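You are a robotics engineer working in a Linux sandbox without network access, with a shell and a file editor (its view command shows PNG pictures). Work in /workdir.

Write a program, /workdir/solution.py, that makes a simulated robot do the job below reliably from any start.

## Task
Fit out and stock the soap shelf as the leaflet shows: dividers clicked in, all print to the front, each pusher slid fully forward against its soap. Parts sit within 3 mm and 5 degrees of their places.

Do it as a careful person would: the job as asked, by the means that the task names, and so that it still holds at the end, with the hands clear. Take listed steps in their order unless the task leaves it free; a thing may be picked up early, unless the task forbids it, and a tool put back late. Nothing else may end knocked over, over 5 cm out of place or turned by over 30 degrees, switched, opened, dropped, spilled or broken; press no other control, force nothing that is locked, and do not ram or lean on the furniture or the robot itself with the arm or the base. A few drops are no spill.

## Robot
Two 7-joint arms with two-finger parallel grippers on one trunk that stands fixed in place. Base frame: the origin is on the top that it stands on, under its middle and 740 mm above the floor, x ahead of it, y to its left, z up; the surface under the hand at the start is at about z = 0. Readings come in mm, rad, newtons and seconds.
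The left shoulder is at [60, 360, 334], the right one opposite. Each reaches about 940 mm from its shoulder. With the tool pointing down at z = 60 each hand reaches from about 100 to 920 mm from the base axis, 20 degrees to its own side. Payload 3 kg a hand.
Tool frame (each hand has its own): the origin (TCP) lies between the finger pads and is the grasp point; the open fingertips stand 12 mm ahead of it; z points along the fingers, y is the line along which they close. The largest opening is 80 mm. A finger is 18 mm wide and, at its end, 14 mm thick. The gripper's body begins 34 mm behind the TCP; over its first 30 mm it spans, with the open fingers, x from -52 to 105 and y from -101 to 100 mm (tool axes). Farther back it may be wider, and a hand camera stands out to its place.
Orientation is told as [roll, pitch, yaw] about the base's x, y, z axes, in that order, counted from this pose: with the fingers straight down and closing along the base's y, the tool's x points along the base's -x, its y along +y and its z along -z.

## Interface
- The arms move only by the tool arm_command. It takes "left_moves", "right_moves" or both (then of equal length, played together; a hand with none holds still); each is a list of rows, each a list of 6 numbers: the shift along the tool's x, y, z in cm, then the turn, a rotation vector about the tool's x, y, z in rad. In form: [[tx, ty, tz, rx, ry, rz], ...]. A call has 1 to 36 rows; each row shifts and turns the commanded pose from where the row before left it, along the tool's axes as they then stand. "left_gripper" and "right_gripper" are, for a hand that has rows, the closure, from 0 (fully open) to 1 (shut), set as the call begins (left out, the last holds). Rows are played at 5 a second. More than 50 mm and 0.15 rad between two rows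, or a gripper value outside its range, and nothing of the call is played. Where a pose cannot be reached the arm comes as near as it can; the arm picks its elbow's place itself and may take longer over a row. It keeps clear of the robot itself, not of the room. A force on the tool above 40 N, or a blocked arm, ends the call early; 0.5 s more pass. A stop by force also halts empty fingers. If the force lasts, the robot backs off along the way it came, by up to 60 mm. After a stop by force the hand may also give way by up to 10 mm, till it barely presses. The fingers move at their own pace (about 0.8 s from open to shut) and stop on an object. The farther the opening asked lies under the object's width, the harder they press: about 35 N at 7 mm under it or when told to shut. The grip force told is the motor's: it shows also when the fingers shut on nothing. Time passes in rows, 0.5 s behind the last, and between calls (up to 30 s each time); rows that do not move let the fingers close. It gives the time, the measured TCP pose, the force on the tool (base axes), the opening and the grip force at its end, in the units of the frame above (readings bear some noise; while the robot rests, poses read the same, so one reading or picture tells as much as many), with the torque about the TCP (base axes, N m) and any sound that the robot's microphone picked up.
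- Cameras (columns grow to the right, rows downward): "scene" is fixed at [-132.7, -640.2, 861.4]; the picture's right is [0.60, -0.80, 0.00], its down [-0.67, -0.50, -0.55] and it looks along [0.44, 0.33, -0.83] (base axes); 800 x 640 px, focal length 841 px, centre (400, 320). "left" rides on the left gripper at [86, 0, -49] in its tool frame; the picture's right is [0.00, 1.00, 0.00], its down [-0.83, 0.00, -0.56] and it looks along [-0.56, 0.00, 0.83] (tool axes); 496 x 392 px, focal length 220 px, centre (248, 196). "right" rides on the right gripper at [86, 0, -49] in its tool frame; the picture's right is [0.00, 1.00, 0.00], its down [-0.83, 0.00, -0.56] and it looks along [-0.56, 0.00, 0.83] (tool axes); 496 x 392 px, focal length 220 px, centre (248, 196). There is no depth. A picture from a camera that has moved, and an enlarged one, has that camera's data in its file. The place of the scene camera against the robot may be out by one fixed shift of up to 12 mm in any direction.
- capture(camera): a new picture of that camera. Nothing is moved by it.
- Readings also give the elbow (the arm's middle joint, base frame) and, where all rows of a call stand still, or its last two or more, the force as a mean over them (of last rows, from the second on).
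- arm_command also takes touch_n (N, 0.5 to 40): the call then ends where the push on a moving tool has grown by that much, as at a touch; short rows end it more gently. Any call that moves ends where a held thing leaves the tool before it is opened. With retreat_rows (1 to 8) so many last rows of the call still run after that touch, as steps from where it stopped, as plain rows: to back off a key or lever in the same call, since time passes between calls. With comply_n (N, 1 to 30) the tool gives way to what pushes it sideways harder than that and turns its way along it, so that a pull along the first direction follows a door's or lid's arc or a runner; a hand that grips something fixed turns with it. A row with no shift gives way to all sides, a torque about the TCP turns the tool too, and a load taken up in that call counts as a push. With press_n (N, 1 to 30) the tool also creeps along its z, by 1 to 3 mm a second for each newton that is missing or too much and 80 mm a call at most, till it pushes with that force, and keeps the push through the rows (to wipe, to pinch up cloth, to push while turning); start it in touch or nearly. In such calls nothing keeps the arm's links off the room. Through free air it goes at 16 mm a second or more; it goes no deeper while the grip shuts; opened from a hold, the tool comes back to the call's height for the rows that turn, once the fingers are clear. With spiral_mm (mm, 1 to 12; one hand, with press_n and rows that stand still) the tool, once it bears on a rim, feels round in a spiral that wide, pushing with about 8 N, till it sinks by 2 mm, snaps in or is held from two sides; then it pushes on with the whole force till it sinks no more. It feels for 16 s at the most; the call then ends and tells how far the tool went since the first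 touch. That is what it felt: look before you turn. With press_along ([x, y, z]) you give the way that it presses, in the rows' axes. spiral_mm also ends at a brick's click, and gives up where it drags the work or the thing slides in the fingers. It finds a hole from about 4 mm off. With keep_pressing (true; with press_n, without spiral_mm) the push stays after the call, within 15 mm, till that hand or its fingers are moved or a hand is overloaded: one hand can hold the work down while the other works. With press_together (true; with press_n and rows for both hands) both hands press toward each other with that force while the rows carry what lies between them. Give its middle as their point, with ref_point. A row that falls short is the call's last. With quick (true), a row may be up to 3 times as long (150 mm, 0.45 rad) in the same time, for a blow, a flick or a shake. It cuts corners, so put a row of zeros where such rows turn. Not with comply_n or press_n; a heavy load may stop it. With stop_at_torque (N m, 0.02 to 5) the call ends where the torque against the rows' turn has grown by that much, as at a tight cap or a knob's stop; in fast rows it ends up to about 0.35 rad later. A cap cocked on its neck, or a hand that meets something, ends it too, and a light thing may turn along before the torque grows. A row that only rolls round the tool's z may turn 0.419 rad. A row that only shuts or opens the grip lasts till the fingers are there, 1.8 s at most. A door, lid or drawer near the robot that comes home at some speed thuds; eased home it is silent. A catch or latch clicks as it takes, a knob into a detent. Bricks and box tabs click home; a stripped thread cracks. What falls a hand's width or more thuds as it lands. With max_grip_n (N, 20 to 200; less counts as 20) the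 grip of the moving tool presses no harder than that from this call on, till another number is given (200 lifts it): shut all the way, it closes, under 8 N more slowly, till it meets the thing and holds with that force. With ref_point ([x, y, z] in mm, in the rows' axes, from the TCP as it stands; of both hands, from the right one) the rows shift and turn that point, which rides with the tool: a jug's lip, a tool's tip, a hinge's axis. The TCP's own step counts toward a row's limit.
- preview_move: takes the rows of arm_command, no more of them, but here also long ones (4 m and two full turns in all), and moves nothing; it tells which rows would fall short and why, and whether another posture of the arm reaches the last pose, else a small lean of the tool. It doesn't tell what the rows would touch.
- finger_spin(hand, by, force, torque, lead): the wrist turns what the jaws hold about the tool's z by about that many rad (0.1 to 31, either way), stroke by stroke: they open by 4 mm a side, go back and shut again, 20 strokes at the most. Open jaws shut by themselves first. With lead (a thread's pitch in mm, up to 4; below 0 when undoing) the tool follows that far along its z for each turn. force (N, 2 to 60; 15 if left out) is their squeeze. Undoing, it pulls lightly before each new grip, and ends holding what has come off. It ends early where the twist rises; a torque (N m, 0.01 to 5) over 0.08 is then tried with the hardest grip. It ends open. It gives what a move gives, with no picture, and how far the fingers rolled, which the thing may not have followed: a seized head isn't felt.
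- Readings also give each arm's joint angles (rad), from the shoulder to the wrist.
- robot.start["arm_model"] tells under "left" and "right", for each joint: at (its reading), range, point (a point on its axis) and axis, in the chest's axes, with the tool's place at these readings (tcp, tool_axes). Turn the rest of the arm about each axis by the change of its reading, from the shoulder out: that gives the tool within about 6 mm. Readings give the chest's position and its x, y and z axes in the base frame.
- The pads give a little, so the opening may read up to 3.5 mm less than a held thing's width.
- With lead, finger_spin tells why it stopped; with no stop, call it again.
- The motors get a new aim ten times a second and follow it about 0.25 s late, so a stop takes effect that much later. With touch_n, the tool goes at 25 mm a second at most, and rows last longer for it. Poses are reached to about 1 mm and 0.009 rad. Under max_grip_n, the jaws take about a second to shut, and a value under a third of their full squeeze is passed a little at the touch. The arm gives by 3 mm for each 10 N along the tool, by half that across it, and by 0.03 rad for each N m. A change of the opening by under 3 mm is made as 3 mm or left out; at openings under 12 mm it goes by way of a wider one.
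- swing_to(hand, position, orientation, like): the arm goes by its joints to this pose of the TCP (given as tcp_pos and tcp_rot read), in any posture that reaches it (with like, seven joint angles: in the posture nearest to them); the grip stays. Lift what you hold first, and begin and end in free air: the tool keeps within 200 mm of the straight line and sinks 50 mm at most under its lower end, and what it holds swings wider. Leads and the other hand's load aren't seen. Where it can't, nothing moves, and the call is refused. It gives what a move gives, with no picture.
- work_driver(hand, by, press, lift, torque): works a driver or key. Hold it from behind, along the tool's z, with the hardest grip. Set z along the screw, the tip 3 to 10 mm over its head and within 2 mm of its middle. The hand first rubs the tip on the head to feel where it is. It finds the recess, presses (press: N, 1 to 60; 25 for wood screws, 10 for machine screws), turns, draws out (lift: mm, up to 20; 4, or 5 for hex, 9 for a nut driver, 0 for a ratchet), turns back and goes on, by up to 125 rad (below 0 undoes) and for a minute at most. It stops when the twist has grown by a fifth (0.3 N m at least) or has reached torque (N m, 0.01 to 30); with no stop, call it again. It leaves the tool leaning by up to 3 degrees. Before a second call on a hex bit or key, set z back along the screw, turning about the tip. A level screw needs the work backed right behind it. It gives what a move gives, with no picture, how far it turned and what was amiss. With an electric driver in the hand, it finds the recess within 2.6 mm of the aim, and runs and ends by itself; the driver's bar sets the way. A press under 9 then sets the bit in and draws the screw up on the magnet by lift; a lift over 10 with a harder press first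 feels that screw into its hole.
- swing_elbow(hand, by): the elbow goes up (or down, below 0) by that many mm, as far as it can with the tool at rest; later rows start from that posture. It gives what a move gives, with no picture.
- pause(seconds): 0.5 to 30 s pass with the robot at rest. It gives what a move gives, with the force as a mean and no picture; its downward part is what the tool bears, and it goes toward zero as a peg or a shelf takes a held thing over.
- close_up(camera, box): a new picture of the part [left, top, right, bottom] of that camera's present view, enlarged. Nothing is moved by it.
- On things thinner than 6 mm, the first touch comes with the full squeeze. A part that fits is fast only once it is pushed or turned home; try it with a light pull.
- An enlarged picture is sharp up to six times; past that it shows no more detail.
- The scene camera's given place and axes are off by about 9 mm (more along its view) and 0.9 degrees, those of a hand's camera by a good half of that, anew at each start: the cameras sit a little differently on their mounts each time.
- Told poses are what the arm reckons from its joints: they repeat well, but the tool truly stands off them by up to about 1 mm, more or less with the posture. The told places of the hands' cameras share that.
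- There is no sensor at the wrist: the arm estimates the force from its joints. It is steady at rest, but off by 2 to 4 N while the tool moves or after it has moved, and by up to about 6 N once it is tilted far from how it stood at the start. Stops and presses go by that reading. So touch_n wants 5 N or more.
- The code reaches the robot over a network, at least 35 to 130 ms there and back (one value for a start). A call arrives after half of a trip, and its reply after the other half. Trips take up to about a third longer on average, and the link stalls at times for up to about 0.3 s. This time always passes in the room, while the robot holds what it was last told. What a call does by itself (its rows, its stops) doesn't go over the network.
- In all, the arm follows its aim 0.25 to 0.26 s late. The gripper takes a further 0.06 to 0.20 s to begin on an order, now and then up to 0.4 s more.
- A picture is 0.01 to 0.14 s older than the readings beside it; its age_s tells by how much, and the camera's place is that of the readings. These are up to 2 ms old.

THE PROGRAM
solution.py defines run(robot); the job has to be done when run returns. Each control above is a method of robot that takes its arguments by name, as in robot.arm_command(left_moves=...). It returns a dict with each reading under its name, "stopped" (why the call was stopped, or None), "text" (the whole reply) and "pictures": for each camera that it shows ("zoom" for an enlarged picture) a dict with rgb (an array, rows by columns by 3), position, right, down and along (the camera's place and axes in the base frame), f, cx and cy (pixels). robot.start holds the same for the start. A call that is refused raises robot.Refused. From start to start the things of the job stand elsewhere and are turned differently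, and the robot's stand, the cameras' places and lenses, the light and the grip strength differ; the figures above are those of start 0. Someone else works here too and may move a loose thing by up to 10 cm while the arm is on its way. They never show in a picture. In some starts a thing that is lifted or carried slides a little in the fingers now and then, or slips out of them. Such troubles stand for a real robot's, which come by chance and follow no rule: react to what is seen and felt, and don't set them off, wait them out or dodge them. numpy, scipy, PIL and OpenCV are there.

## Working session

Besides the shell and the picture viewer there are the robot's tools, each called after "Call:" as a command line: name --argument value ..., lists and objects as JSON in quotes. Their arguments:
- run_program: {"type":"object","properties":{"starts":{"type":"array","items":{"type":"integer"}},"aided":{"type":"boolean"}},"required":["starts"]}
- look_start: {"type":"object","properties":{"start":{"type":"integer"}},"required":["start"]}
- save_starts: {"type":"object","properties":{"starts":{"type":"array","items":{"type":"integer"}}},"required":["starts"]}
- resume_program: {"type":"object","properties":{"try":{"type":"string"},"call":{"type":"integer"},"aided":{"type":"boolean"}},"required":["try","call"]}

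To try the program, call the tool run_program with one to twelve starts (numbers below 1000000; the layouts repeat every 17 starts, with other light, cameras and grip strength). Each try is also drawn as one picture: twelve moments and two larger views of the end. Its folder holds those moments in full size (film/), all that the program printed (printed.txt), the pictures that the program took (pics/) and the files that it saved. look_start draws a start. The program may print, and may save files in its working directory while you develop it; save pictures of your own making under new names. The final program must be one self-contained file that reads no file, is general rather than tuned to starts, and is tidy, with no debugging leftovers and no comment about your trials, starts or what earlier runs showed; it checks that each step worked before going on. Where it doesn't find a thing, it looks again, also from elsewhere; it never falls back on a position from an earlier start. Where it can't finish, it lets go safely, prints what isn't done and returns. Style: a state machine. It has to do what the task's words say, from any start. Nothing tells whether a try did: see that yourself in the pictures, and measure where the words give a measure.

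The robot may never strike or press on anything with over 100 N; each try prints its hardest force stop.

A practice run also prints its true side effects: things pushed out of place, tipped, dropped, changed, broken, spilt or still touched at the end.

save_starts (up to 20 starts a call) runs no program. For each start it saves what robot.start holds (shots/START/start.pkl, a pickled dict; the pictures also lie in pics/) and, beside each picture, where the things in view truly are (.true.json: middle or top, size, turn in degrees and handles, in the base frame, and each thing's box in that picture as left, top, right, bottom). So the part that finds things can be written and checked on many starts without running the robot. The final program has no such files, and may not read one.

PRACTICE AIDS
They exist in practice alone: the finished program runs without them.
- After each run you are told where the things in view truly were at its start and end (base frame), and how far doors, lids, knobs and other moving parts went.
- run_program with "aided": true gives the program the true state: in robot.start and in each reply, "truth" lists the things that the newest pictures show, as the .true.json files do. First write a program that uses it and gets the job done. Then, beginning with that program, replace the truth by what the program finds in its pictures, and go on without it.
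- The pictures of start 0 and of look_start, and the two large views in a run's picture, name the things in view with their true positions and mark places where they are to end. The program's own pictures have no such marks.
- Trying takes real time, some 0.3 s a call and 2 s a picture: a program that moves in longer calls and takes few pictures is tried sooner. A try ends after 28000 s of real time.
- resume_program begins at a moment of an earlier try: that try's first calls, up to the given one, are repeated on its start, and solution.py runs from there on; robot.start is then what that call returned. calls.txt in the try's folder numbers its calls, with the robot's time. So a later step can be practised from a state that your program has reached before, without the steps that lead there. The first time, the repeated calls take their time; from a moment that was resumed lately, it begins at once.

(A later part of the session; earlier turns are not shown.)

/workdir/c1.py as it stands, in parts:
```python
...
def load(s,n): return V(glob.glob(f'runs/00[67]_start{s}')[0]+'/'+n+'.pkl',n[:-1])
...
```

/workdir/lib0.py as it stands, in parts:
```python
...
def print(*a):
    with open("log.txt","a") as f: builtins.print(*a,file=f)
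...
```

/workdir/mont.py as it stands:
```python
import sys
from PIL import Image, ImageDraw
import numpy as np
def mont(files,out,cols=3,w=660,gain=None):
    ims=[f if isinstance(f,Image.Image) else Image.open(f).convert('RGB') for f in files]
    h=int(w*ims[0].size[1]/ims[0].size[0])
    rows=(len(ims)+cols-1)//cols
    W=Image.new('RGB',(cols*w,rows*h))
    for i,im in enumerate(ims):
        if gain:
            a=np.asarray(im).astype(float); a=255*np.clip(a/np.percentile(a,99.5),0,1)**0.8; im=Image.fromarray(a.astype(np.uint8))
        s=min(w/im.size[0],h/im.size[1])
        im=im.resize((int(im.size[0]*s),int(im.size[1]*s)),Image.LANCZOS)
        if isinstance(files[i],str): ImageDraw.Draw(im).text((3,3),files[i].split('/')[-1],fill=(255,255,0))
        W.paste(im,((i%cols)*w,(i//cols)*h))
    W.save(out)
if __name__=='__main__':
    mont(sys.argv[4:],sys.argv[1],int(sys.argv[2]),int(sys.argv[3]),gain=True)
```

```bash
cd /workdir; ls; cat lib0.py; cat met.py; cat m2.py
```

```text
c1.py
c2.py
c3.py
lib0.py
m1.py
m2.py
met.py
mont.py
pics
runs
shots
solution.py
start0
v
import numpy as np, pickle, builtins
def print(*a):
    with open("log.txt","a") as f: builtins.print(*a,file=f)
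from scipy.spatial.transform import Rotation as Rot
from PIL import Image
R0=np.diag([-1.,1.,-1.])
def rpy2R(r): return Rot.from_euler('xyz',r).as_matrix()@R0
def Rz(a): return Rot.from_euler('z',a).as_matrix()
def Ry(a): return Rot.from_euler('y',a).as_matrix()
def Rx(a): return Rot.from_euler('x',a).as_matrix()
class H:
    def __init__(s,robot):
        s.r=robot; s.st=robot.start; s.n=0
        s.cmd={h:(np.array(s.st[h+'_tcp_pos'],float),rpy2R(s.st[h+'_tcp_rot'])) for h in('left','right')}
    def pose(s,h): return np.array(s.st[h+'_tcp_pos'],float),rpy2R(s.st[h+'_tcp_rot'])
    def move(s,h,p,R=None,grip=None,step=45,hold=0,**kw):
        p0,Ra=s.pose(h); p=np.array(p,float)
        if R is None: R=Ra
        rv=Rot.from_matrix(Ra.T@R).as_rotvec()
        n=max(1,int(np.ceil(max(np.linalg.norm(p-p0)/step,np.linalg.norm(rv)/0.14))))
        rows=[]
        for i in range(n):
            Ri=Ra@Rot.from_rotvec(rv*i/n).as_matrix()
            rows.append([float(x) for x in list(Ri.T@(p-p0)/n/10)+list(rv/n)])
        rows+= [[0.]*6]*hold
        for k in range(0,len(rows),36):
            a={h+'_moves':rows[k:k+36]}
            if grip is not None: a[h+'_gripper']=grip
            s.st=s.r.arm_command(**a,**kw)
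        pp,RR=s.pose(h)
        print('move',h,np.round(p,1),'->',np.round(pp,1),'rot err',np.round(Rot.from_matrix(RR@R.T).as_rotvec(),3),s.st['stopped'],'F',s.st[h+'_ft_force'],'w',s.st[h+'_gripper_width'],'t',s.st['time_s'])
        return s.st
    def snap(s,cam,name,box=None):
        r=s.r.capture(camera=cam) if box is None else s.r.close_up(camera=cam,box=box)
        p=list(r['pictures'].values())[0]
        d=dict(p); d['truth']=r.get('truth'); d['state']={k:v for k,v in s.st.items() if k not in('pictures','text','arm_model')}
        pickle.dump(d,open(name+'.pkl','wb')); Image.fromarray(p['rgb']).save(name+'.png')
        return r
CAMP=np.array([86.,0,-49])
def toolR(yaw,pitch=0.):
    # pitch>0 turns the camera toward looking straight down
    return Rz(np.radians(yaw))@Ry(np.radians(pitch))@R0
def camview(h,hand,target,dist,yaw,pitch,up=0.):
    R=toolR(yaw,pitch); al=R@np.array([-0.5623,0,0.8269]); dn=R@np.array([-0.8269,0,-0.5623])
    ray=al-up*dn; ray/=np.linalg.norm(ray)
    c=np.array(target)-ray*dist
    return h.move(hand,c-R@CAMP,R,hold=1)
def zoomat(h,cam,name,P,mag,base):
    d=np.array(P,float)-base['position']; u=base['cx']+base['f']*(d@base['right'])/(d@base['along']); v=base['cy']+base['f']*(d@base['down'])/(d@base['along'])
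    W,Hh=base['rgb'].shape[1],base['rgb'].shape[0]; w=W/mag/2; hh=Hh/mag/2
    u=np.clip(u,w,W-w); v=np.clip(v,hh,Hh-hh)
    return h.snap(cam,name,[int(round(x)) for x in(u-w,v-hh,u+w,v+hh)])
import numpy as np, pickle, cv2
from scipy.spatial.transform import Rotation as Rot
from PIL import Image, ImageDraw
def rot(v): return cv2.Rodrigues(np.asarray(v,float))[0]
class V:
    def __init__(s,f,cam='right'):
        d=pickle.load(open(f,'rb')); s.d=d; s.name=f.split('/')[-1][:-4]; s.cam=cam
        s.rgb=d['rgb']; s.img=np.sqrt(cv2.GaussianBlur(d['rgb'].astype(np.float32),(0,0),0.7)+4)
        U,_,Vt=np.linalg.svd(np.column_stack([d['right'],d['down'],d['along']])); s.R0=U@Vt; s.p0=np.array(d['position'],float)
        s.f,s.c=d['f'],np.array([d['cx'],d['cy']])-0.5; s.set(np.zeros(6))
    def set(s,dl): s.R=s.R0@rot(dl[3:6]); s.p=s.p0+s.R0@dl[:3]
    def proj(s,P):
        q=(np.asarray(P,float)-s.p)@s.R; return q[...,:2]/q[...,2:]*s.f+s.c
    def ray(s,uv): return s.R@np.r_[(np.array(uv)-s.c)/s.f,1]
    def bp(s,uv,z):
        r=s.ray(uv); return s.p+r*(z-s.p[2])/r[2]
def ortho(v,o,ax,ay,nx,ny,res,grid=10):
    xs=np.arange(nx[0],nx[1],res); ys=np.arange(ny[0],ny[1],res)
    P=np.array(o)+xs[None,:,None]*np.array(ax)+ys[:,None,None]*np.array(ay)
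    uv=v.proj(P).astype(np.float32); a=cv2.remap(v.rgb,uv[...,0],uv[...,1],cv2.INTER_CUBIC).astype(float)
    a=255*np.clip(a/np.percentile(a,99.5),0,1)**0.7
    im=Image.fromarray(a.astype(np.uint8)); d=ImageDraw.Draw(im,'RGBA')
    if grid:
        for g in range(int(np.ceil(nx[0]/grid))*grid,int(nx[1]),grid):
            d.line([((g-nx[0])/res,0),((g-nx[0])/res,len(ys))],fill=(255,0,0,70)); d.text(((g-nx[0])/res+1,0),str(g),fill=(255,0,0,255))
        for g in range(int(np.ceil(ny[0]/grid))*grid,int(ny[1]),grid):
            d.line([(0,(g-ny[0])/res),(len(xs),(g-ny[0])/res)],fill=(255,0,0,70)); d.text((0,(g-ny[0])/res+1),str(g),fill=(255,0,0,255))
    return im
def rect(x0,x1,y0,y1,z):
    c=[(x0,y0,z),(x1,y0,z),(x1,y1,z),(x0,y1,z)]; return [(c[i],c[(i+1)%4]) for i in range(4)]
def hidden(P,eye,boxes,eps=0.35):
    d=eye-P; d=np.where(abs(d)<1e-9,1e-9,d); out=np.zeros(len(P),bool)
    for b in boxes:
        lo=np.array(b[0::2])+eps; hi=np.array(b[1::2])-eps
        t0=(lo-P)/d; t1=(hi-P)/d
        a=np.minimum(t0,t1).max(1); c=np.maximum(t0,t1).min(1)
        out|=(c>np.maximum(a,0))&(a<1)
    return out
def search(v,uv,n,rng,sig=None):
    t=np.c_[-n[:,1],n[:,0]]; s=np.arange(-rng-1,rng+1.01,0.5)
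    pr=0
    for k in(-1.5,0,1.5):
        q=(uv[:,None]+k*t[:,None]+s[None,:,None]*n[:,None]).astype(np.float32)
        pr=pr+cv2.remap(v.img,q[...,0],q[...,1],cv2.INTER_LINEAR,borderMode=cv2.BORDER_REPLICATE)/3
    g=np.linalg.norm(pr[:,2:]-pr[:,:-2],axis=2); s=s[1:-1]
    w=g*np.exp(-0.5*(s/(sig or rng*0.8))**2); pk=(g[:,1:-1]>=g[:,2:])&(g[:,1:-1]>=g[:,:-2])
    i=np.argmax(w[:,1:-1]*pk,1)+1; r=np.arange(len(i)); a,b,c=g[r,i-1],g[r,i],g[r,i+1]
    off=s[i]+0.5*np.clip(0.5*(a-c)/np.minimum(a-2*b+c,-1e-6),-1,1)
    return off,b*pk[r,i-1]
def fit(views,model,x0,free,prior,rngs,step=3.,thr=0.25,setv=None,verbose=True,mask=None):
    """model(x)->(segments world Nx2x3, hidden(P,eye)); x dict"""
    x=dict(x0)
    def setviews(x):
        for v in views:
            v.set(np.array([x.get(v.cam+'c%d'%i,0)+x.get(v.name[:2]+'v%d'%i,0) for i in range(6)])); v.f=v.d['f']*(1+x.get('fs',0))
    def proj(v,P,x):
        q=(P-v.p)@v.R; m=q[:,:2]/q[:,2:]; m=m*(1+x.get('k1',0)*(m**2).sum(1,keepdims=True)); return m*v.f+v.c
    for rng in rngs:
        setviews(x); S,hid=model(x); L=np.linalg.norm(S[:,1]-S[:,0],axis=1)
        idx=np.concatenate([[i]*max(1,int((l-1.5)/step)) for i,l in enumerate(L)]).astype(int)
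        ts=np.concatenate([(0.75+(np.arange(k)+.5)/k*(l-1.5))/l for l in L for k in[max(1,int((l-1.5)/step))]])
        pts=lambda S:S[idx,0]+(S[idx,1]-S[idx,0])*ts[:,None]
        P=pts(S); D=(S[idx,1]-S[idx,0])/L[idx,None]; obs=[]
        for v in views:
            uv=proj(v,P,x); d=proj(v,P+D*0.1,x)-uv; n=np.c_[-d[:,1],d[:,0]]/np.linalg.norm(d,axis=1,keepdims=True)
            H,W=v.rgb.shape[:2]; ok=(uv[:,0]>4)&(uv[:,0]<W-5)&(uv[:,1]>4)&(uv[:,1]<H-5)&~hid(P,v.p)&((P-v.p)@v.R[:,2]>20)
            m=(uv-v.c)/v.f
            if v.cam!='scene' and mask is None: ok&=m[:,1]<0.32
            k=np.flatnonzero(ok)
            if len(k)==0: obs.append((k,np.zeros((0,2)),np.zeros((0,2)))); continue
            sc=v.f/np.median((P[k]-v.p)@v.R[:,2])
            off,g=search(v,uv[k],n[k],max(2,np.ceil(rng*sc))); good=g>thr
            k=k[good]; obs.append((k,uv[k]+n[k]*off[good,None],n[k]))
        def res(x):
            setviews(x); P=pts(model(x)[0])
            return np.concatenate([((proj(v,P[k],x)-q)*n).sum(1) for v,(k,q,n) in zip(views,obs)])
        for it in range(3):
            r=res(x); J=np.zeros((len(r),len(free)))
            for j,f in enumerate(free):
                y=dict(x); y[f]=x.get(f,0)+1e-5; J[:,j]=(res(y)-r)/1e-5
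            s=max(0.25,1.48*np.median(abs(r))); w=1/(1+(r/(2*s))**2)**2/s**2/4
            pw=np.array([1/prior.get(f,(0,1e3))[1]**2 for f in free]); pr=np.array([x.get(f,0)-prior.get(f,(x.get(f,0),0))[0] for f in free])
            A=J.T@(J*w[:,None])+np.diag(pw); dx=-np.linalg.solve(A,J.T@(w*r)+pw*pr)
            for f,d in zip(free,dx): x[f]=x.get(f,0)+d
        r=res(x)
        if verbose: print('rng',rng,'n',len(r),'med',np.round(np.median(abs(r)),3))
    sd=np.sqrt(np.diag(np.linalg.inv(A)))
    setviews(x)
    for v,o in zip(views,obs): v.obs=o
    return x,dict(zip(free,sd))
def draw(v,S,hid=None,up=2):
    a=v.rgb.astype(float); a=255*np.clip(a/np.percentile(a,99.5),0,1)**0.7
    im=Image.fromarray(a.astype(np.uint8)).resize((a.shape[1]*up,a.shape[0]*up),Image.BICUBIC); d=ImageDraw.Draw(im)
    for A,B in S:
        n=max(2,int(np.linalg.norm(B-A)/1.0)); P=A+(B-A)*np.linspace(0,1,n)[:,None]
        if hid: P=P[~hid(P,v.p)]
        for u in (v.proj(P)+.5)*up: d.point(tuple(u-.5),fill=(255,0,0))
    return im
from met import *
from mont import mont
R='runs/004_start13/'
vs=[V(R+f's{k}_{j}.pkl') for k in range(5) for j in'w0123']
a=np.load('v/x0.npy')
x0={**{'rightc%d'%i:a[i] for i in range(6)},'X':a[6],'Y':a[7],'A':a[8]}
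dims=dict(hx=84.3,pitch=67.2,zr=25.4,hl=15,hw=13,w=113.5,f0=-95.5,f1=-73.5,r0=73,r1=94.7,sx=-78.8,sl=45.6,sw=4.3,g0=-127.3,g1=-111,zg=19.4,gx=-118.7,gl=54,gw=4.2,qx=84,ql=46,qw=4.6,zl=13,ly=20.2,lw=6,zp=10,
 px=52,pt=4,pw=21.5,pz=80,bx=68,bw=6)
x0.update(dims)
def model(x):
    class p: pass
    p.__dict__; g=lambda k:x[k]
    S=rect(g('f0'),g('f1'),-g('w'),g('w'),g('zr'))+rect(g('r0'),g('r1'),-g('w'),g('w'),g('zr'))+rect(g('g0'),g('g1'),-g('w'),g('w'),g('zg'))
    B=[(g('f0'),g('f1'),-g('w'),g('w'),0,g('zr')),(g('r0'),g('r1'),-g('w'),g('w'),0,g('zr')),(g('g0'),g('g1'),-g('w'),g('w'),0,g('zg'))]
    for k in range(4):
        y=(k-1.5)*g('pitch')
        for s in(-1,1): S+=rect(s*g('hx')-g('hl')/2,s*g('hx')+g('hl')/2,y-g('hw')/2,y+g('hw')/2,g('zr'))
    S+=rect(g('qx')-g('qw')/2,g('qx')+g('qw')/2,-g('ql')/2,g('ql')/2,g('zr'))
    for k in range(3):
        y=(k-1)*g('pitch')
        S+=rect(g('sx')-g('sw')/2,g('sx')+g('sw')/2,y-g('sl')/2,y+g('sl')/2,g('zr'))
        S+=rect(g('gx')-g('gw')/2,g('gx')+g('gw')/2,y-g('gl')/2,y+g('gl')/2,g('zg'))
        for s in(-1,1):
            for t in(-1,1): S+=[((-65,y+s*g('ly')+t*g('lw')/2,g('zl')),(45,y+s*g('ly')+t*g('lw')/2,g('zl')))]
        B+=[(47,57,y-24,y+24,10,82),(50,72,y-8,y+8,10,80),(50,72,y-18,y+18,10,20)]
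    Q=rot([0,0,x['A']]); o=np.array([x['X'],x['Y'],0])
    return np.array(S,float)@Q.T+o, lambda P,e:hidden((P-o)@Q,(e-o)@Q,B)
if __name__=='__main__':
    free=['X','Y','A']+['rightc%d'%i for i in range(6)]+[k for k in dims if k not in('zp','px','pt','pw','pz','bx','bw')]
    prior={'rightc%d'%i:(0,5 if i<3 else .01) for i in range(6)}
    x,sd=fit(vs,model,x0,free,prior,[2,1.5,1,.7])
    print({k:round(x[k],4) for k in free})
    for k in range(5):
        for i in range(6): free.append(f's{k}v{i}'); prior[free[-1]]=(0,.3 if i<3 else .001)
    x,sd=fit(vs,model,x,free,prior,[1,.7,.5])
    print({k:float(round(x[k],4)) for k in free})
    x2,sd=fit(vs,model,x,free+['k1','fs'],prior,[.7,.5])
    print({k:(float(round(x2[k],4)),float(round(sd[k],4))) for k in free+['k1','fs']})
    x,sd=fit(vs,model,x,free,prior,[.5])
    pickle.dump(x,open('v/x1.pkl','wb'))
    S,hid=model(x)
    mont([draw(vs[i],S,hid) for i in(1,3,11,17)],'v/a.png',2,992)
```

View /workdir/start0/pics/000_scene.png

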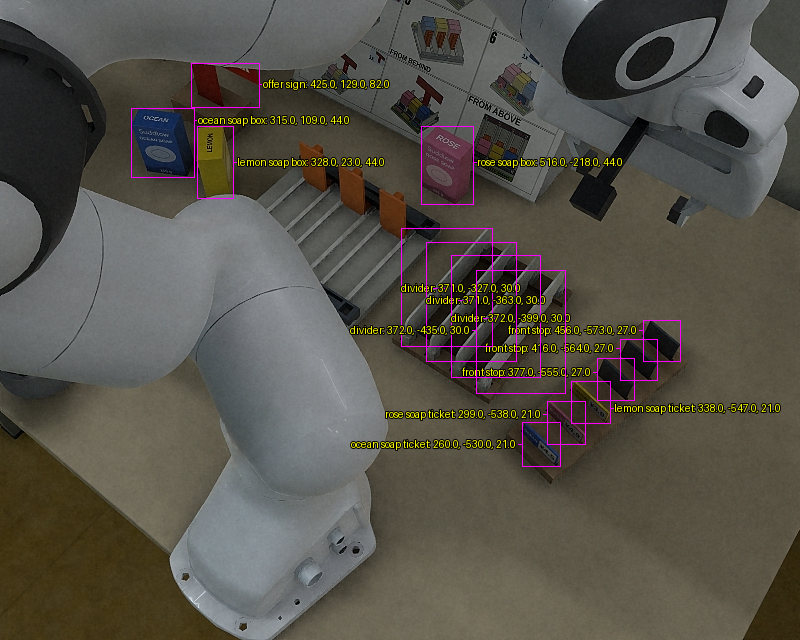

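```bash
cd /workdir; ls runs runs/004_start13 runs/005_start13 runs/006_start17 v; python3 -c "
import json
L=json.load(open('v/layouts.json'))
print(type(L)); k=list(L)[0] if isinstance(L,dict) else 0
print(json.dumps(L[k])[:3000])"; cat mont.py
```

```text
runs:
002_start1
003_start13
004_start13
005_start13
006_start17
006_start18
006_start19
006_start20
006_start21
006_start22
006_start23
006_start24
006_start25
007_start26
007_start27
007_start28
007_start29
007_start30
007_start31
007_start32
007_start33

runs/004_start13:
calls.txt
f0.pkl
f0.png
f0z.pkl
f0z.png
f16.pkl
f16.png
f40.pkl
f40.png
f80.pkl
f80.png
film
film.png
g0.pkl
g0.png
g0_f.pkl
g0_f.png
g0_w.pkl
g0_w.png
g1_f.pkl
g1_f.png
g1_w.pkl
g1_w.png
pics
printed.txt
s0.pkl
s0.png
s0_0.pkl
s0_0.png
s0_1.pkl
s0_1.png
s0_2.pkl
s0_2.png
s0_3.pkl
s0_3.png
s0_w.pkl
s0_w.png
s1.pkl
s1.png
s1_0.pkl
s1_0.png
s1_1.pkl
s1_1.png
s1_2.pkl
s1_2.png
s1_3.pkl
s1_3.png
s1_w.pkl
s1_w.png
s2.pkl
s2.png
s2_0.pkl
s2_0.png
s2_1.pkl
s2_1.png
s2_2.pkl
s2_2.png
s2_3.pkl
s2_3.png
s2_w.pkl
s2_w.png
s3.pkl
s3.png
s3_0.pkl
s3_0.png
s3_1.pkl
s3_1.png
s3_2.pkl
s3_2.png
s3_3.pkl
s3_3.png
s3_w.pkl
s3_w.png
s4.pkl
s4.png
s4_0.pkl
s4_0.png
s4_1.pkl
s4_1.png
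s4_2.pkl
s4_2.png
s4_3.pkl
s4_3.png
s4_w.pkl
s4_w.png
s5.pkl
s5.png
s5_0.pkl
s5_0.png
s5_1.pkl
s5_1.png
s5_w.pkl
s5_w.png
s6.pkl
s6.png
s6_0.pkl
s6_0.png
s6_1.pkl
s6_1.png
s6_w.pkl
s6_w.png
s7.pkl
s7.png
s7_0.pkl
s7_0.png
s7_1.pkl
s7_1.png
s7_w.pkl
s7_w.png
s8.pkl
s8.png
s8_0.pkl
s8_0.png
s8_1.pkl
s8_1.png
s8_w.pkl
s8_w.png
s9.pkl
s9.png
s9_0.pkl
s9_0.png
s9_1.pkl
s9_1.png
s9_w.pkl
s9_w.png
solution.py

runs/005_start13:
calls.txt
film
film.png
pics
printed.txt
s0.pkl
s0.png
s0_0.pkl
s0_0.png
s0_w.pkl
s0_w.png
s1.pkl
s1.png
s1_0.pkl
s1_0.png
s1_w.pkl
s1_w.png
s2.pkl
s2.png
s2_0.pkl
s2_0.png
s2_1.pkl
s2_1.png
s2_w.pkl
s2_w.png
s3.pkl
s3.png
s3_0.pkl
s3_0.png
s3_1.pkl
s3_1.png
s3_w.pkl
s3_w.png
s4.pkl
s4.png
s4_0.pkl
s4_0.png
s4_1.pkl
s4_1.png
s4_w.pkl
s4_w.png
s5.pkl
s5.png
s5_0.pkl
s5_0.png
s5_w.pkl
s5_w.png
s6.pkl
s6.png
s6_0.pkl
s6_0.png
s6_w.pkl
s6_w.png
s7.pkl
s7.png
s7_0.pkl
s7_0.png
s7_w.pkl
s7_w.png
solution.py
top.pkl
top.png

runs/006_start17:
calls.txt
film
film.png
left0.pkl
left0.png
left0_0.pkl
left0_0.png
left0_1.pkl
left0_1.png
left0_2.pkl
left0_2.png
left0_3.pkl
left0_3.png
left1.pkl
left1.png
left1_0.pkl
left1_0.png
left1_1.pkl
left1_1.png
left1_2.pkl
left1_2.png
left1_3.pkl
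left1_3.png
pics
printed.txt
right0.pkl
right0.png
right0_0.pkl
right0_0.png
right0_1.pkl
right0_1.png
right0_2.pkl
right0_2.png
right0_3.pkl
right0_3.png
scene.pkl
scene.png
solution.py

v:
a.png
b.png
layouts.json
scenes0.png
scenes1.png
scenes2.png
x0.npy
x1.pkl
<class 'dict'>
{"shelf": [351.8929748535156, -149.96791076660156], "things": [{"name": "front stop", "centre": [377.0, -555.0, 27.0], "size": [44.0, 3.0, 46.0], "yaw": -102.0, "tilt": 0, "foot_top_z": [4.0, 50.0]}, {"name": "rose soap ticket", "centre": [299.0, -538.0, 21.0], "size": [52.0, 3.0, 33.0], "yaw": -102.0, "tilt": 0, "foot_top_z": [4.0, 37.0]}, {"name": "rose soap box", "centre": [108.0, 199.0, 44.0], "size": [58.0, 32.0, 88.0], "yaw": -106.0, "tilt": 0, "foot_top_z": [0.0, 88.0]}, {"name": "rose soap box", "centre": [516.0, -218.0, 44.0], "size": [58.0, 32.0, 88.0], "yaw": -89.0, "tilt": 0, "foot_top_z": [0.0, 88.0]}, {"name": "front stop", "centre": [416.0, -564.0, 27.0], "size": [44.0, 3.0, 46.0], "yaw": -102.0, "tilt": 0, "foot_top_z": [4.0, 50.0]}, {"name": "lemon soap ticket", "centre": [338.0, -547.0, 21.0], "size": [52.0, 3.0, 33.0], "yaw": -102.0, "tilt": 0, "foot_top_z": [4.0, 37.0]}, {"name": "lemon soap box", "centre": [490.0, 290.0, 44.0], "size": [58.0, 32.0, 88.0], "yaw": -176.0, "tilt": 0, "foot_top_z": [0.0, 88.0]}, {"name": "lemon soap box", "centre": [328.0, 23.0, 44.0], "size": [58.0, 32.0, 88.0], "yaw": 43.0, "tilt": 0, "foot_top_z": [0.0, 88.0]}, {"name": "front stop", "centre": [456.0, -573.0, 27.0], "size": [44.0, 3.0, 46.0], "yaw": -102.0, "tilt": 0, "foot_top_z": [4.0, 50.0]}, {"name": "ocean soap ticket", "centre": [260.0, -530.0, 21.0], "size": [52.0, 3.0, 33.0], "yaw": -102.0, "tilt": 0, "foot_top_z": [4.0, 37.0]}, {"name": "ocean soap box", "centre": [315.0, 109.0, 44.0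], "size": [58.0, 32.0, 88.0], "yaw": -62.0, "tilt": 0, "foot_top_z": [0.0, 88.0]}, {"name": "ocean soap box", "centre": [560.0, 169.0, 44.0], "size": [58.0, 32.0, 88.0], "yaw": 121.0, "tilt": 0, "foot_top_z": [0.0, 88.0]}, {"name": "offer sign", "centre": [425.0, 129.0, 82.0], "size": [200.0, 4.0, 155.0], "yaw": -86.0, "tilt": 1, "foot_top_z": [4.0, 159.0]}, {"name": "divider", "centre": [371.0, -327.0, 30.0], "size": [12.0, 180.0, 52.0], "yaw": -89.0, "tilt": 0, "foot_top_z": [4.0, 56.0]}, {"name": "divider", "centre": [371.0, -363.0, 30.0], "size": [12.0, 180.0, 52.0], "yaw": -89.0, "tilt": 0, "foot_top_z": [4.0, 56.0]}, {"name": "divider", "centre": [372.0, -399.0, 30.0], "size": [12.0, 180.0, 52.0], "yaw": -89.0, "tilt": 0, "foot_top_z": [4.0, 56.0]}]}
import sys
from PIL import Image, ImageDraw
import numpy as np
def mont(files,out,cols=3,w=660,gain=None):
    ims=[f if isinstance(f,Image.Image) else Image.open(f).convert('RGB') for f in files]
    h=int(w*ims[0].size[1]/ims[0].size[0])
    rows=(len(ims)+cols-1)//cols
    W=Image.new('RGB',(cols*w,rows*h))
    for i,im in enumerate(ims):
        if gain:
            a=np.asarray(im).astype(float); a=255*np.clip(a/np.percentile(a,99.5),0,1)**0.8; im=Image.fromarray(a.astype(np.uint8))
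        s=min(w/im.size[0],h/im.size[1])
        im=im.resize((int(im.size[0]*s),int(im.size[1]*s)),Image.LANCZOS)
        if isinstance(files[i],str): ImageDraw.Draw(im).text((3,3),files[i].split('/')[-1],fill=(255,255,0))
        W.paste(im,((i%cols)*w,(i//cols)*h))
    W.save(out)
if __name__=='__main__':
    mont(sys.argv[4:],sys.argv[1],int(sys.argv[2]),int(sys.argv[3]),gain=True)
```

```bash
cd /workdir; python3 mont.py v/a.png 3 600 runs/004_start13/s0_w.png runs/004_start13/s2_w.png runs/004_start13/s5_w.png runs/004_start13/s6_w.png runs/005_start13/s0_w.png runs/005_start13/s2_w.png runs/005_start13/s4_w.png runs/005_start13/s5_w.png runs/005_start13/s7_w.png
```

```text
(no output)
```

View /workdir/v/a.png

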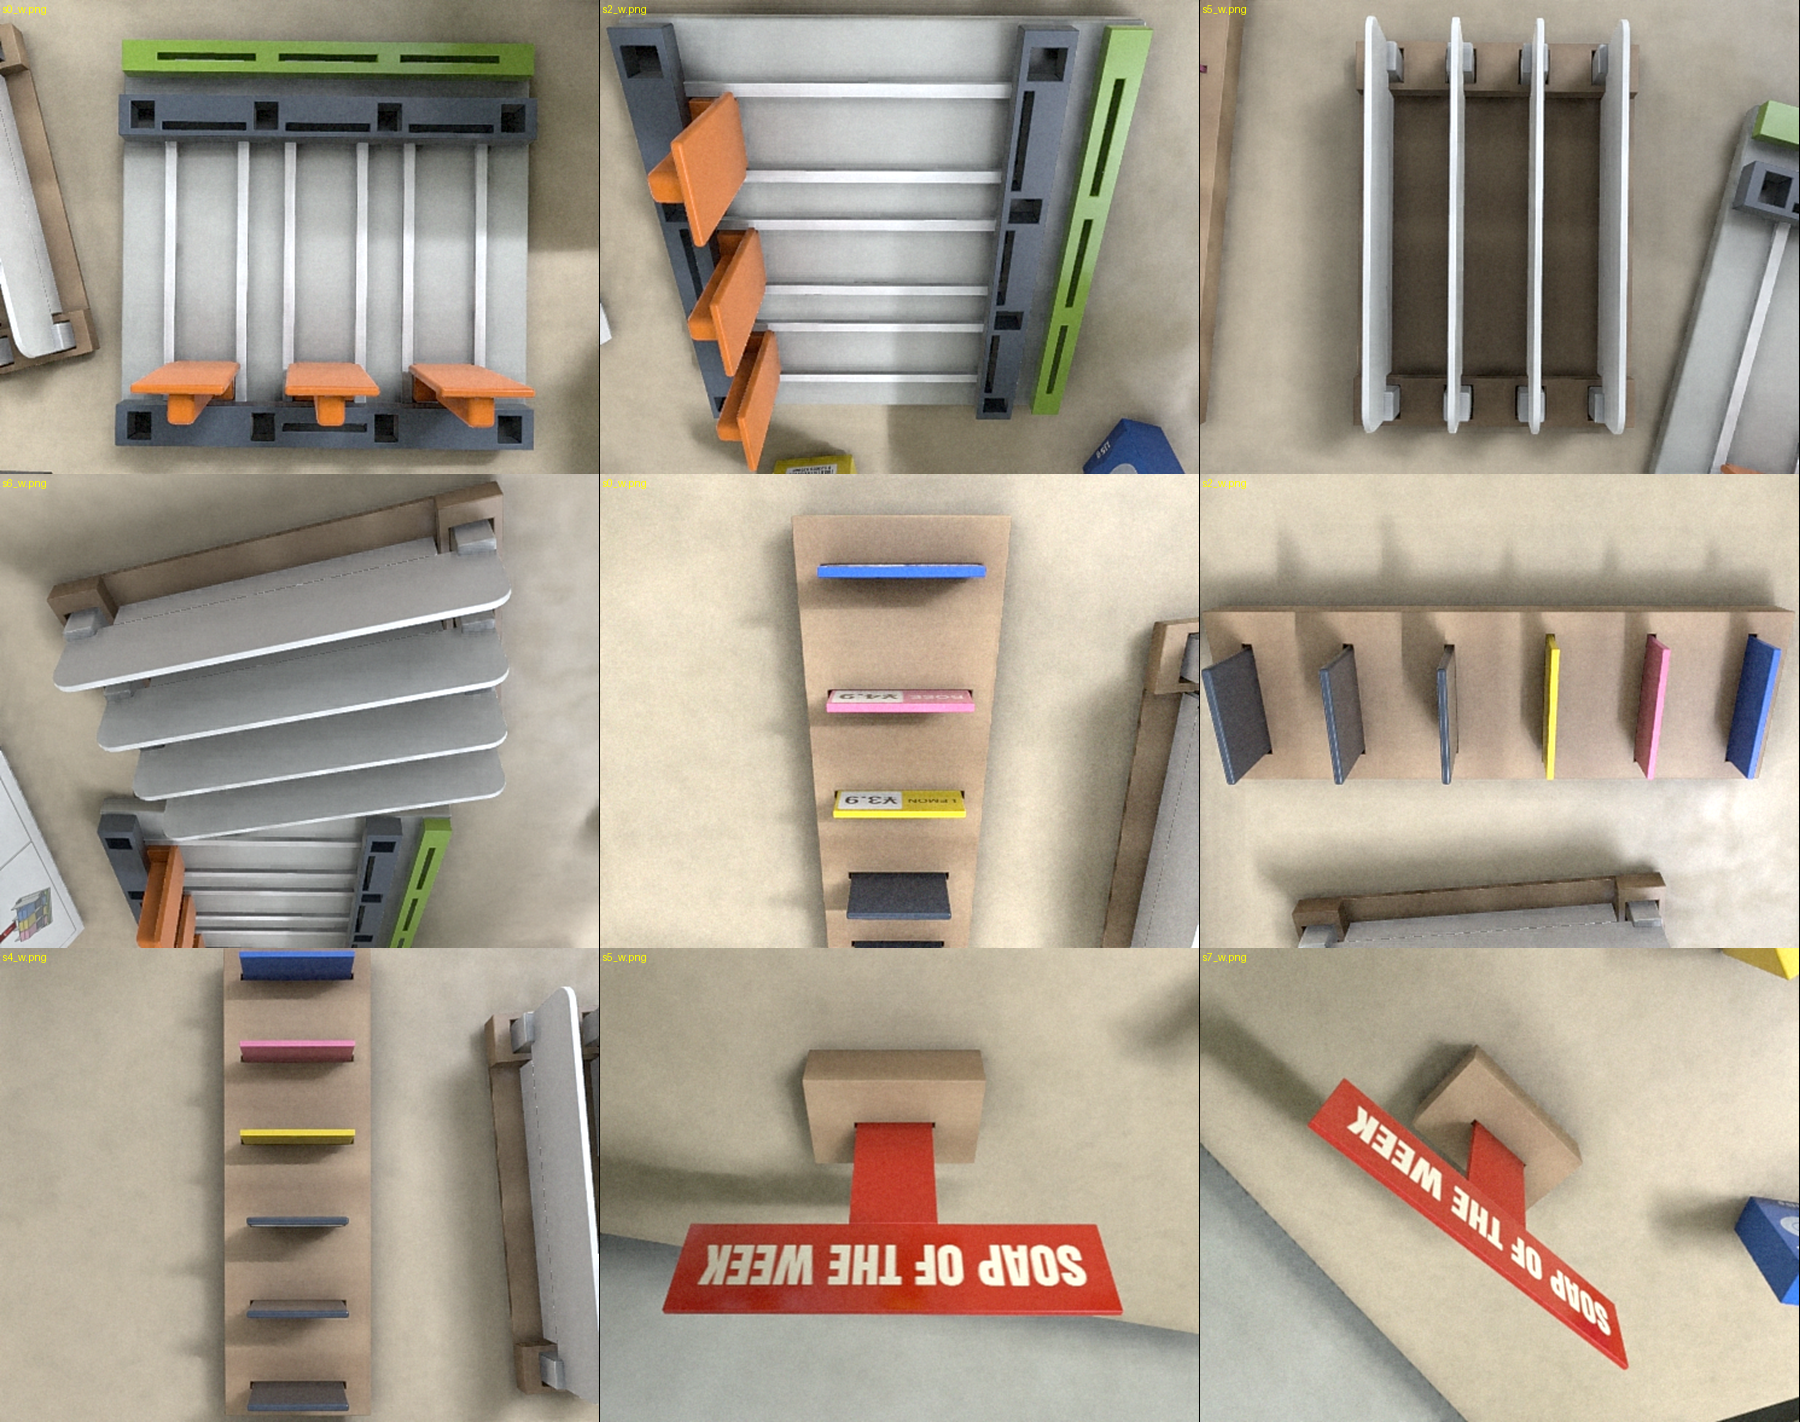

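```bash
cd /workdir; python3 -c "
import pickle,json,numpy as np
for s in (0,5):
    d=pickle.load(open(f'shots/{s}/start.pkl','rb'))
    print([k for k in d])
    print(json.dumps(d['arm_model']['right']))
    print(d['chest position'],d['chest axes'],d['right_joint angles'],d['right_tcp_pos'],d['right_tcp_rot'])
print(d['text'][:1500])
"; python3 -c "
import json
L=json.load(open('/workdir/v/layouts.json'))
for k,v in L.items():
    T=v['things']
    f=lambda n:[(int(t['centre'][0]),int(t['centre'][1]),int(t['yaw'])) for t in T if n in t['name']]
    print(k,[round(x) for x in v['shelf']],'oceanT',f('ocean soap ticket'),'roseT',f('rose soap ticket'),'lemT',f('lemon soap ticket'),'div',sorted(f('divider'),key=lambda a:a[1])[::3],'sign',f('sign'))
"
```

```text
['stopped', 'text', 'time_s', 'left_tcp_pos', 'left_tcp_rot', 'left_ft_force', 'left_wrist_torque', 'left_gripper_width', 'left_finger_force', 'left_joint angles', 'left_elbow', 'right_tcp_pos', 'right_tcp_rot', 'right_ft_force', 'right_wrist_torque', 'right_gripper_width', 'right_finger_force', 'right_joint angles', 'right_elbow', 'chest position', 'chest axes', 'pictures', 'arm_model']
{"at": [-0.42603, -0.6538, 0.00105, 2.69549, 0.0007, 1.09956, -0.42621], "range": [[-2.86234, 2.86234], [-1.72788, 1.72788], [-2.86234, 2.86234], [0.10472, 3.03687], [-2.86234, 2.86234], [-0.57596, 3.12414], [-3.64774, 2.07694]], "point": [[60.0, -360.0, 0.0], [60.0, -360.0, 0.0], [-115.0, -280.6, 250.9], [-55.4, -307.5, 301.0], [290.5, -464.2, 200.4], [290.5, -464.2, 200.4], [370.7, -500.6, 93.4]], "axis": [[0.0, 0.0, 1.0], [0.4133, 0.9106, 0.0], [-0.5539, 0.2514, 0.7937], [0.4125, 0.911, -0.0007], [0.8117, -0.3679, -0.4536], [0.4128, 0.9108, 0.0], [0.0004, -0.0002, -1.0]], "slides": [false, false, false, false, false, false, false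], "tcp": [370.7, -500.6, -6.6], "tool_axes": [[-1.0, -0.0006, -0.0004], [-0.0006, 1.0, -0.0002], [0.0004, -0.0002, -1.0]]}
[-0.2, -0.0, 334.0] [[1.0, 0.0004, 0.0], [-0.0004, 1.0, 0.0], [0.0, 0.0, 1.0]] [-0.426, -0.654, 0.002, 2.695, 0.0, 1.1, -0.426] [371.0, -500.4, 327.5] [0.0, 0.0, 0.002]
['stopped', 'text', 'time_s', 'left_tcp_pos', 'left_tcp_rot', 'left_ft_force', 'left_wrist_torque', 'left_gripper_width', 'left_finger_force', 'left_joint angles', 'left_elbow', 'right_tcp_pos', 'right_tcp_rot', 'right_ft_force', 'right_wrist_torque', 'right_gripper_width', 'right_finger_force', 'right_joint angles', 'right_elbow', 'chest position', 'chest axes', 'pictures', 'arm_model']
{"at": [0.45187, 0.08186, 0.07906, 1.97816, -0.00716, 1.08228, 0.5339], "range": [[-2.86234, 2.86234], [-1.72788, 1.72788], [-2.86234, 2.86234], [0.10472, 3.03687], [-2.86234, 2.86234], [-0.57596, 3.12414], [-3.64774, 2.07694]], "point": [[60.0, -360.0, 0.0], [60.0, -360.0, 0.0], [83.2, -348.7, 315.0], [154.1, -307.1, 308.3], [479.6, -115.3, 200.7], [479.6, -115.3, 200.7], [555.3, -70.5, 93.7]], "axis": [[0.0, 0.0, 1.0], [-0.4367, 0.8996, 0.0], [0.0736, 0.0357, 0.9967], [-0.506, 0.8625, 0.0065], [0.7599, 0.4494, -0.4697], [-0.5089, 0.8608, 0.0002], [-0.0005, -0.0001, -1.0]], "slides": [false, false, false, false, false, false, false], "tcp": [555.3, -70.5, -6.3], "tool_axes": [[-1.0, 0.0, 0.0005], [0.0, 1.0, -0.0001], [-0.0005, -0.0001, -1.0]]}
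[0.1, -0.0, 333.9] [[1.0, 0.0004, 0.0], [-0.0004, 1.0, 0.0], [0.0, 0.0, 1.0]] [0.452, 0.082, 0.079, 1.977, -0.007, 1.082, 0.534] [555.3, -70.3, 327.6] [0.0, 0.0, 0.0]
time_s: 0.0
left_tcp_pos: [445.9, 419.5, 352.2]
left_tcp_rot: [0.0, 0.0, 0.0]
left_ft_force: [0.0, 0.0, 0.0]
left_wrist_torque: [0.0, 0.0, 0.0]
left_gripper_width: 80.1
left_finger_force: 0.0
left_joint angles: [-0.141, -0.501, -0.01, 2.519, -0.005, 1.124, -0.148]
left_elbow: [-19.1, 350.1, 651.0]
right_tcp_pos: [555.3, -70.3, 327.6]
right_tcp_rot: [0.0, 0.0, 0.0]
right_ft_force: [0.0, 0.0, 0.0]
right_wrist_torque: [0.0, 0.0, 0.0]
right_gripper_width: 80.1
right_finger_force: 0.1
right_joint angles: [0.452, 0.082, 0.079, 1.977, -0.007, 1.082, 0.534]
right_elbow: [153.9, -307.0, 642.1]
chest position: [0.1, -0.0, 333.9]
chest axes: [[1.0, 0.0004, 0.0], [-0.0004, 1.0, 0.0], [0.0, 0.0, 1.0]]
0 [352, -150] oceanT [(260, -530, -102)] roseT [(299, -538, -102)] lemT [(338, -547, -102)] div [(372, -399, -89)] sign [(425, 129, -86)]
1 [345, -49] oceanT [(249, -457, -81)] roseT [(288, -450, -81)] lemT [(328, -444, -81)] div [(317, -293, -89)] sign [(423, 216, -73)]
2 [350, -144] oceanT [(225, -547, -83)] roseT [(265, -542, -83)] lemT [(304, -538, -83)] div [(305, -381, -94)] sign [(435, 105, -101)]
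3 [352, -154] oceanT [(249, -563, -83)] roseT [(289, -558, -83)] lemT [(329, -553, -83)] div [(344, -398, -95)] sign [(468, 151, -97)]
4 [302, -195] oceanT [(153, -560, -94)] roseT [(193, -563, -94)] lemT [(233, -566, -94)] div [(332, -437, -99)] sign [(423, 81, -97)]
5 [351, 144] oceanT [(213, -229, -91)] roseT [(253, -229, -91)] lemT [(293, -230, -91)] div [(359, -91, -83)] sign [(551, 408, -83)]
6 [306, -204] oceanT [(141, -613, -77)] roseT [(180, -604, -77)] lemT [(219, -595, -77)] div [(309, -448, -91)] sign [(376, 111, -85)]
7 [348, -150] oceanT [(159, -538, -97)] roseT [(199, -543, -97)] lemT [(239, -548, -97)] div [(372, -408, -86)] sign [(385, 199, -102)]
8 [354, -48] oceanT [(259, -424, -89)] roseT [(299, -424, -89)] lemT [(339, -423, -89)] div [(334, -286, -81)] sign [(467, 196, -119)]
9 [346, 155] oceanT [(162, -260, -80)] roseT [(201, -254, -80)] lemT [(241, -247, -80)] div [(345, -89, -96)] sign [(449, 393, -82)]
10 [351, 46] oceanT [(217, -373, -85)] roseT [(257, -369, -85)] lemT [(297, -366, -85)] div [(231, -201, -89)] sign [(425, 375, -99)]
11 [350, -46] oceanT [(221, -485, -73)] roseT [(260, -474, -73)] lemT [(298, -462, -73)] div [(322, -302, -96)] sign [(429, 249, -89)]
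12 [352, -147] oceanT [(203, -541, -103)] roseT [(242, -550, -103)] lemT [(281, -559, -103)] div [(276, -388, -102)] sign [(428, 172, -91)]
13 [356, 49] oceanT [(246, -361, -80)] roseT [(286, -355, -80)] lemT [(325, -348, -80)] div [(326, -189, -75)] sign [(583, 295, -74)]
14 [352, 54] oceanT [(255, -368, -77)] roseT [(293, -358, -77)] lemT [(332, -349, -77)] div [(293, -191, -99)] sign [(361, 280, -90)]
15 [350, -4] oceanT [(250, -334, -91)] roseT [(290, -335, -91)] lemT [(330, -336, -91)] div [(314, -225, -93)] sign [(451, 285, -90)]
16 [363, 149] oceanT [(219, -229, -96)] roseT [(259, -233, -96)] lemT [(298, -237, -96)] div [(318, -111, -90)] sign [(449, 474, -92)]
```

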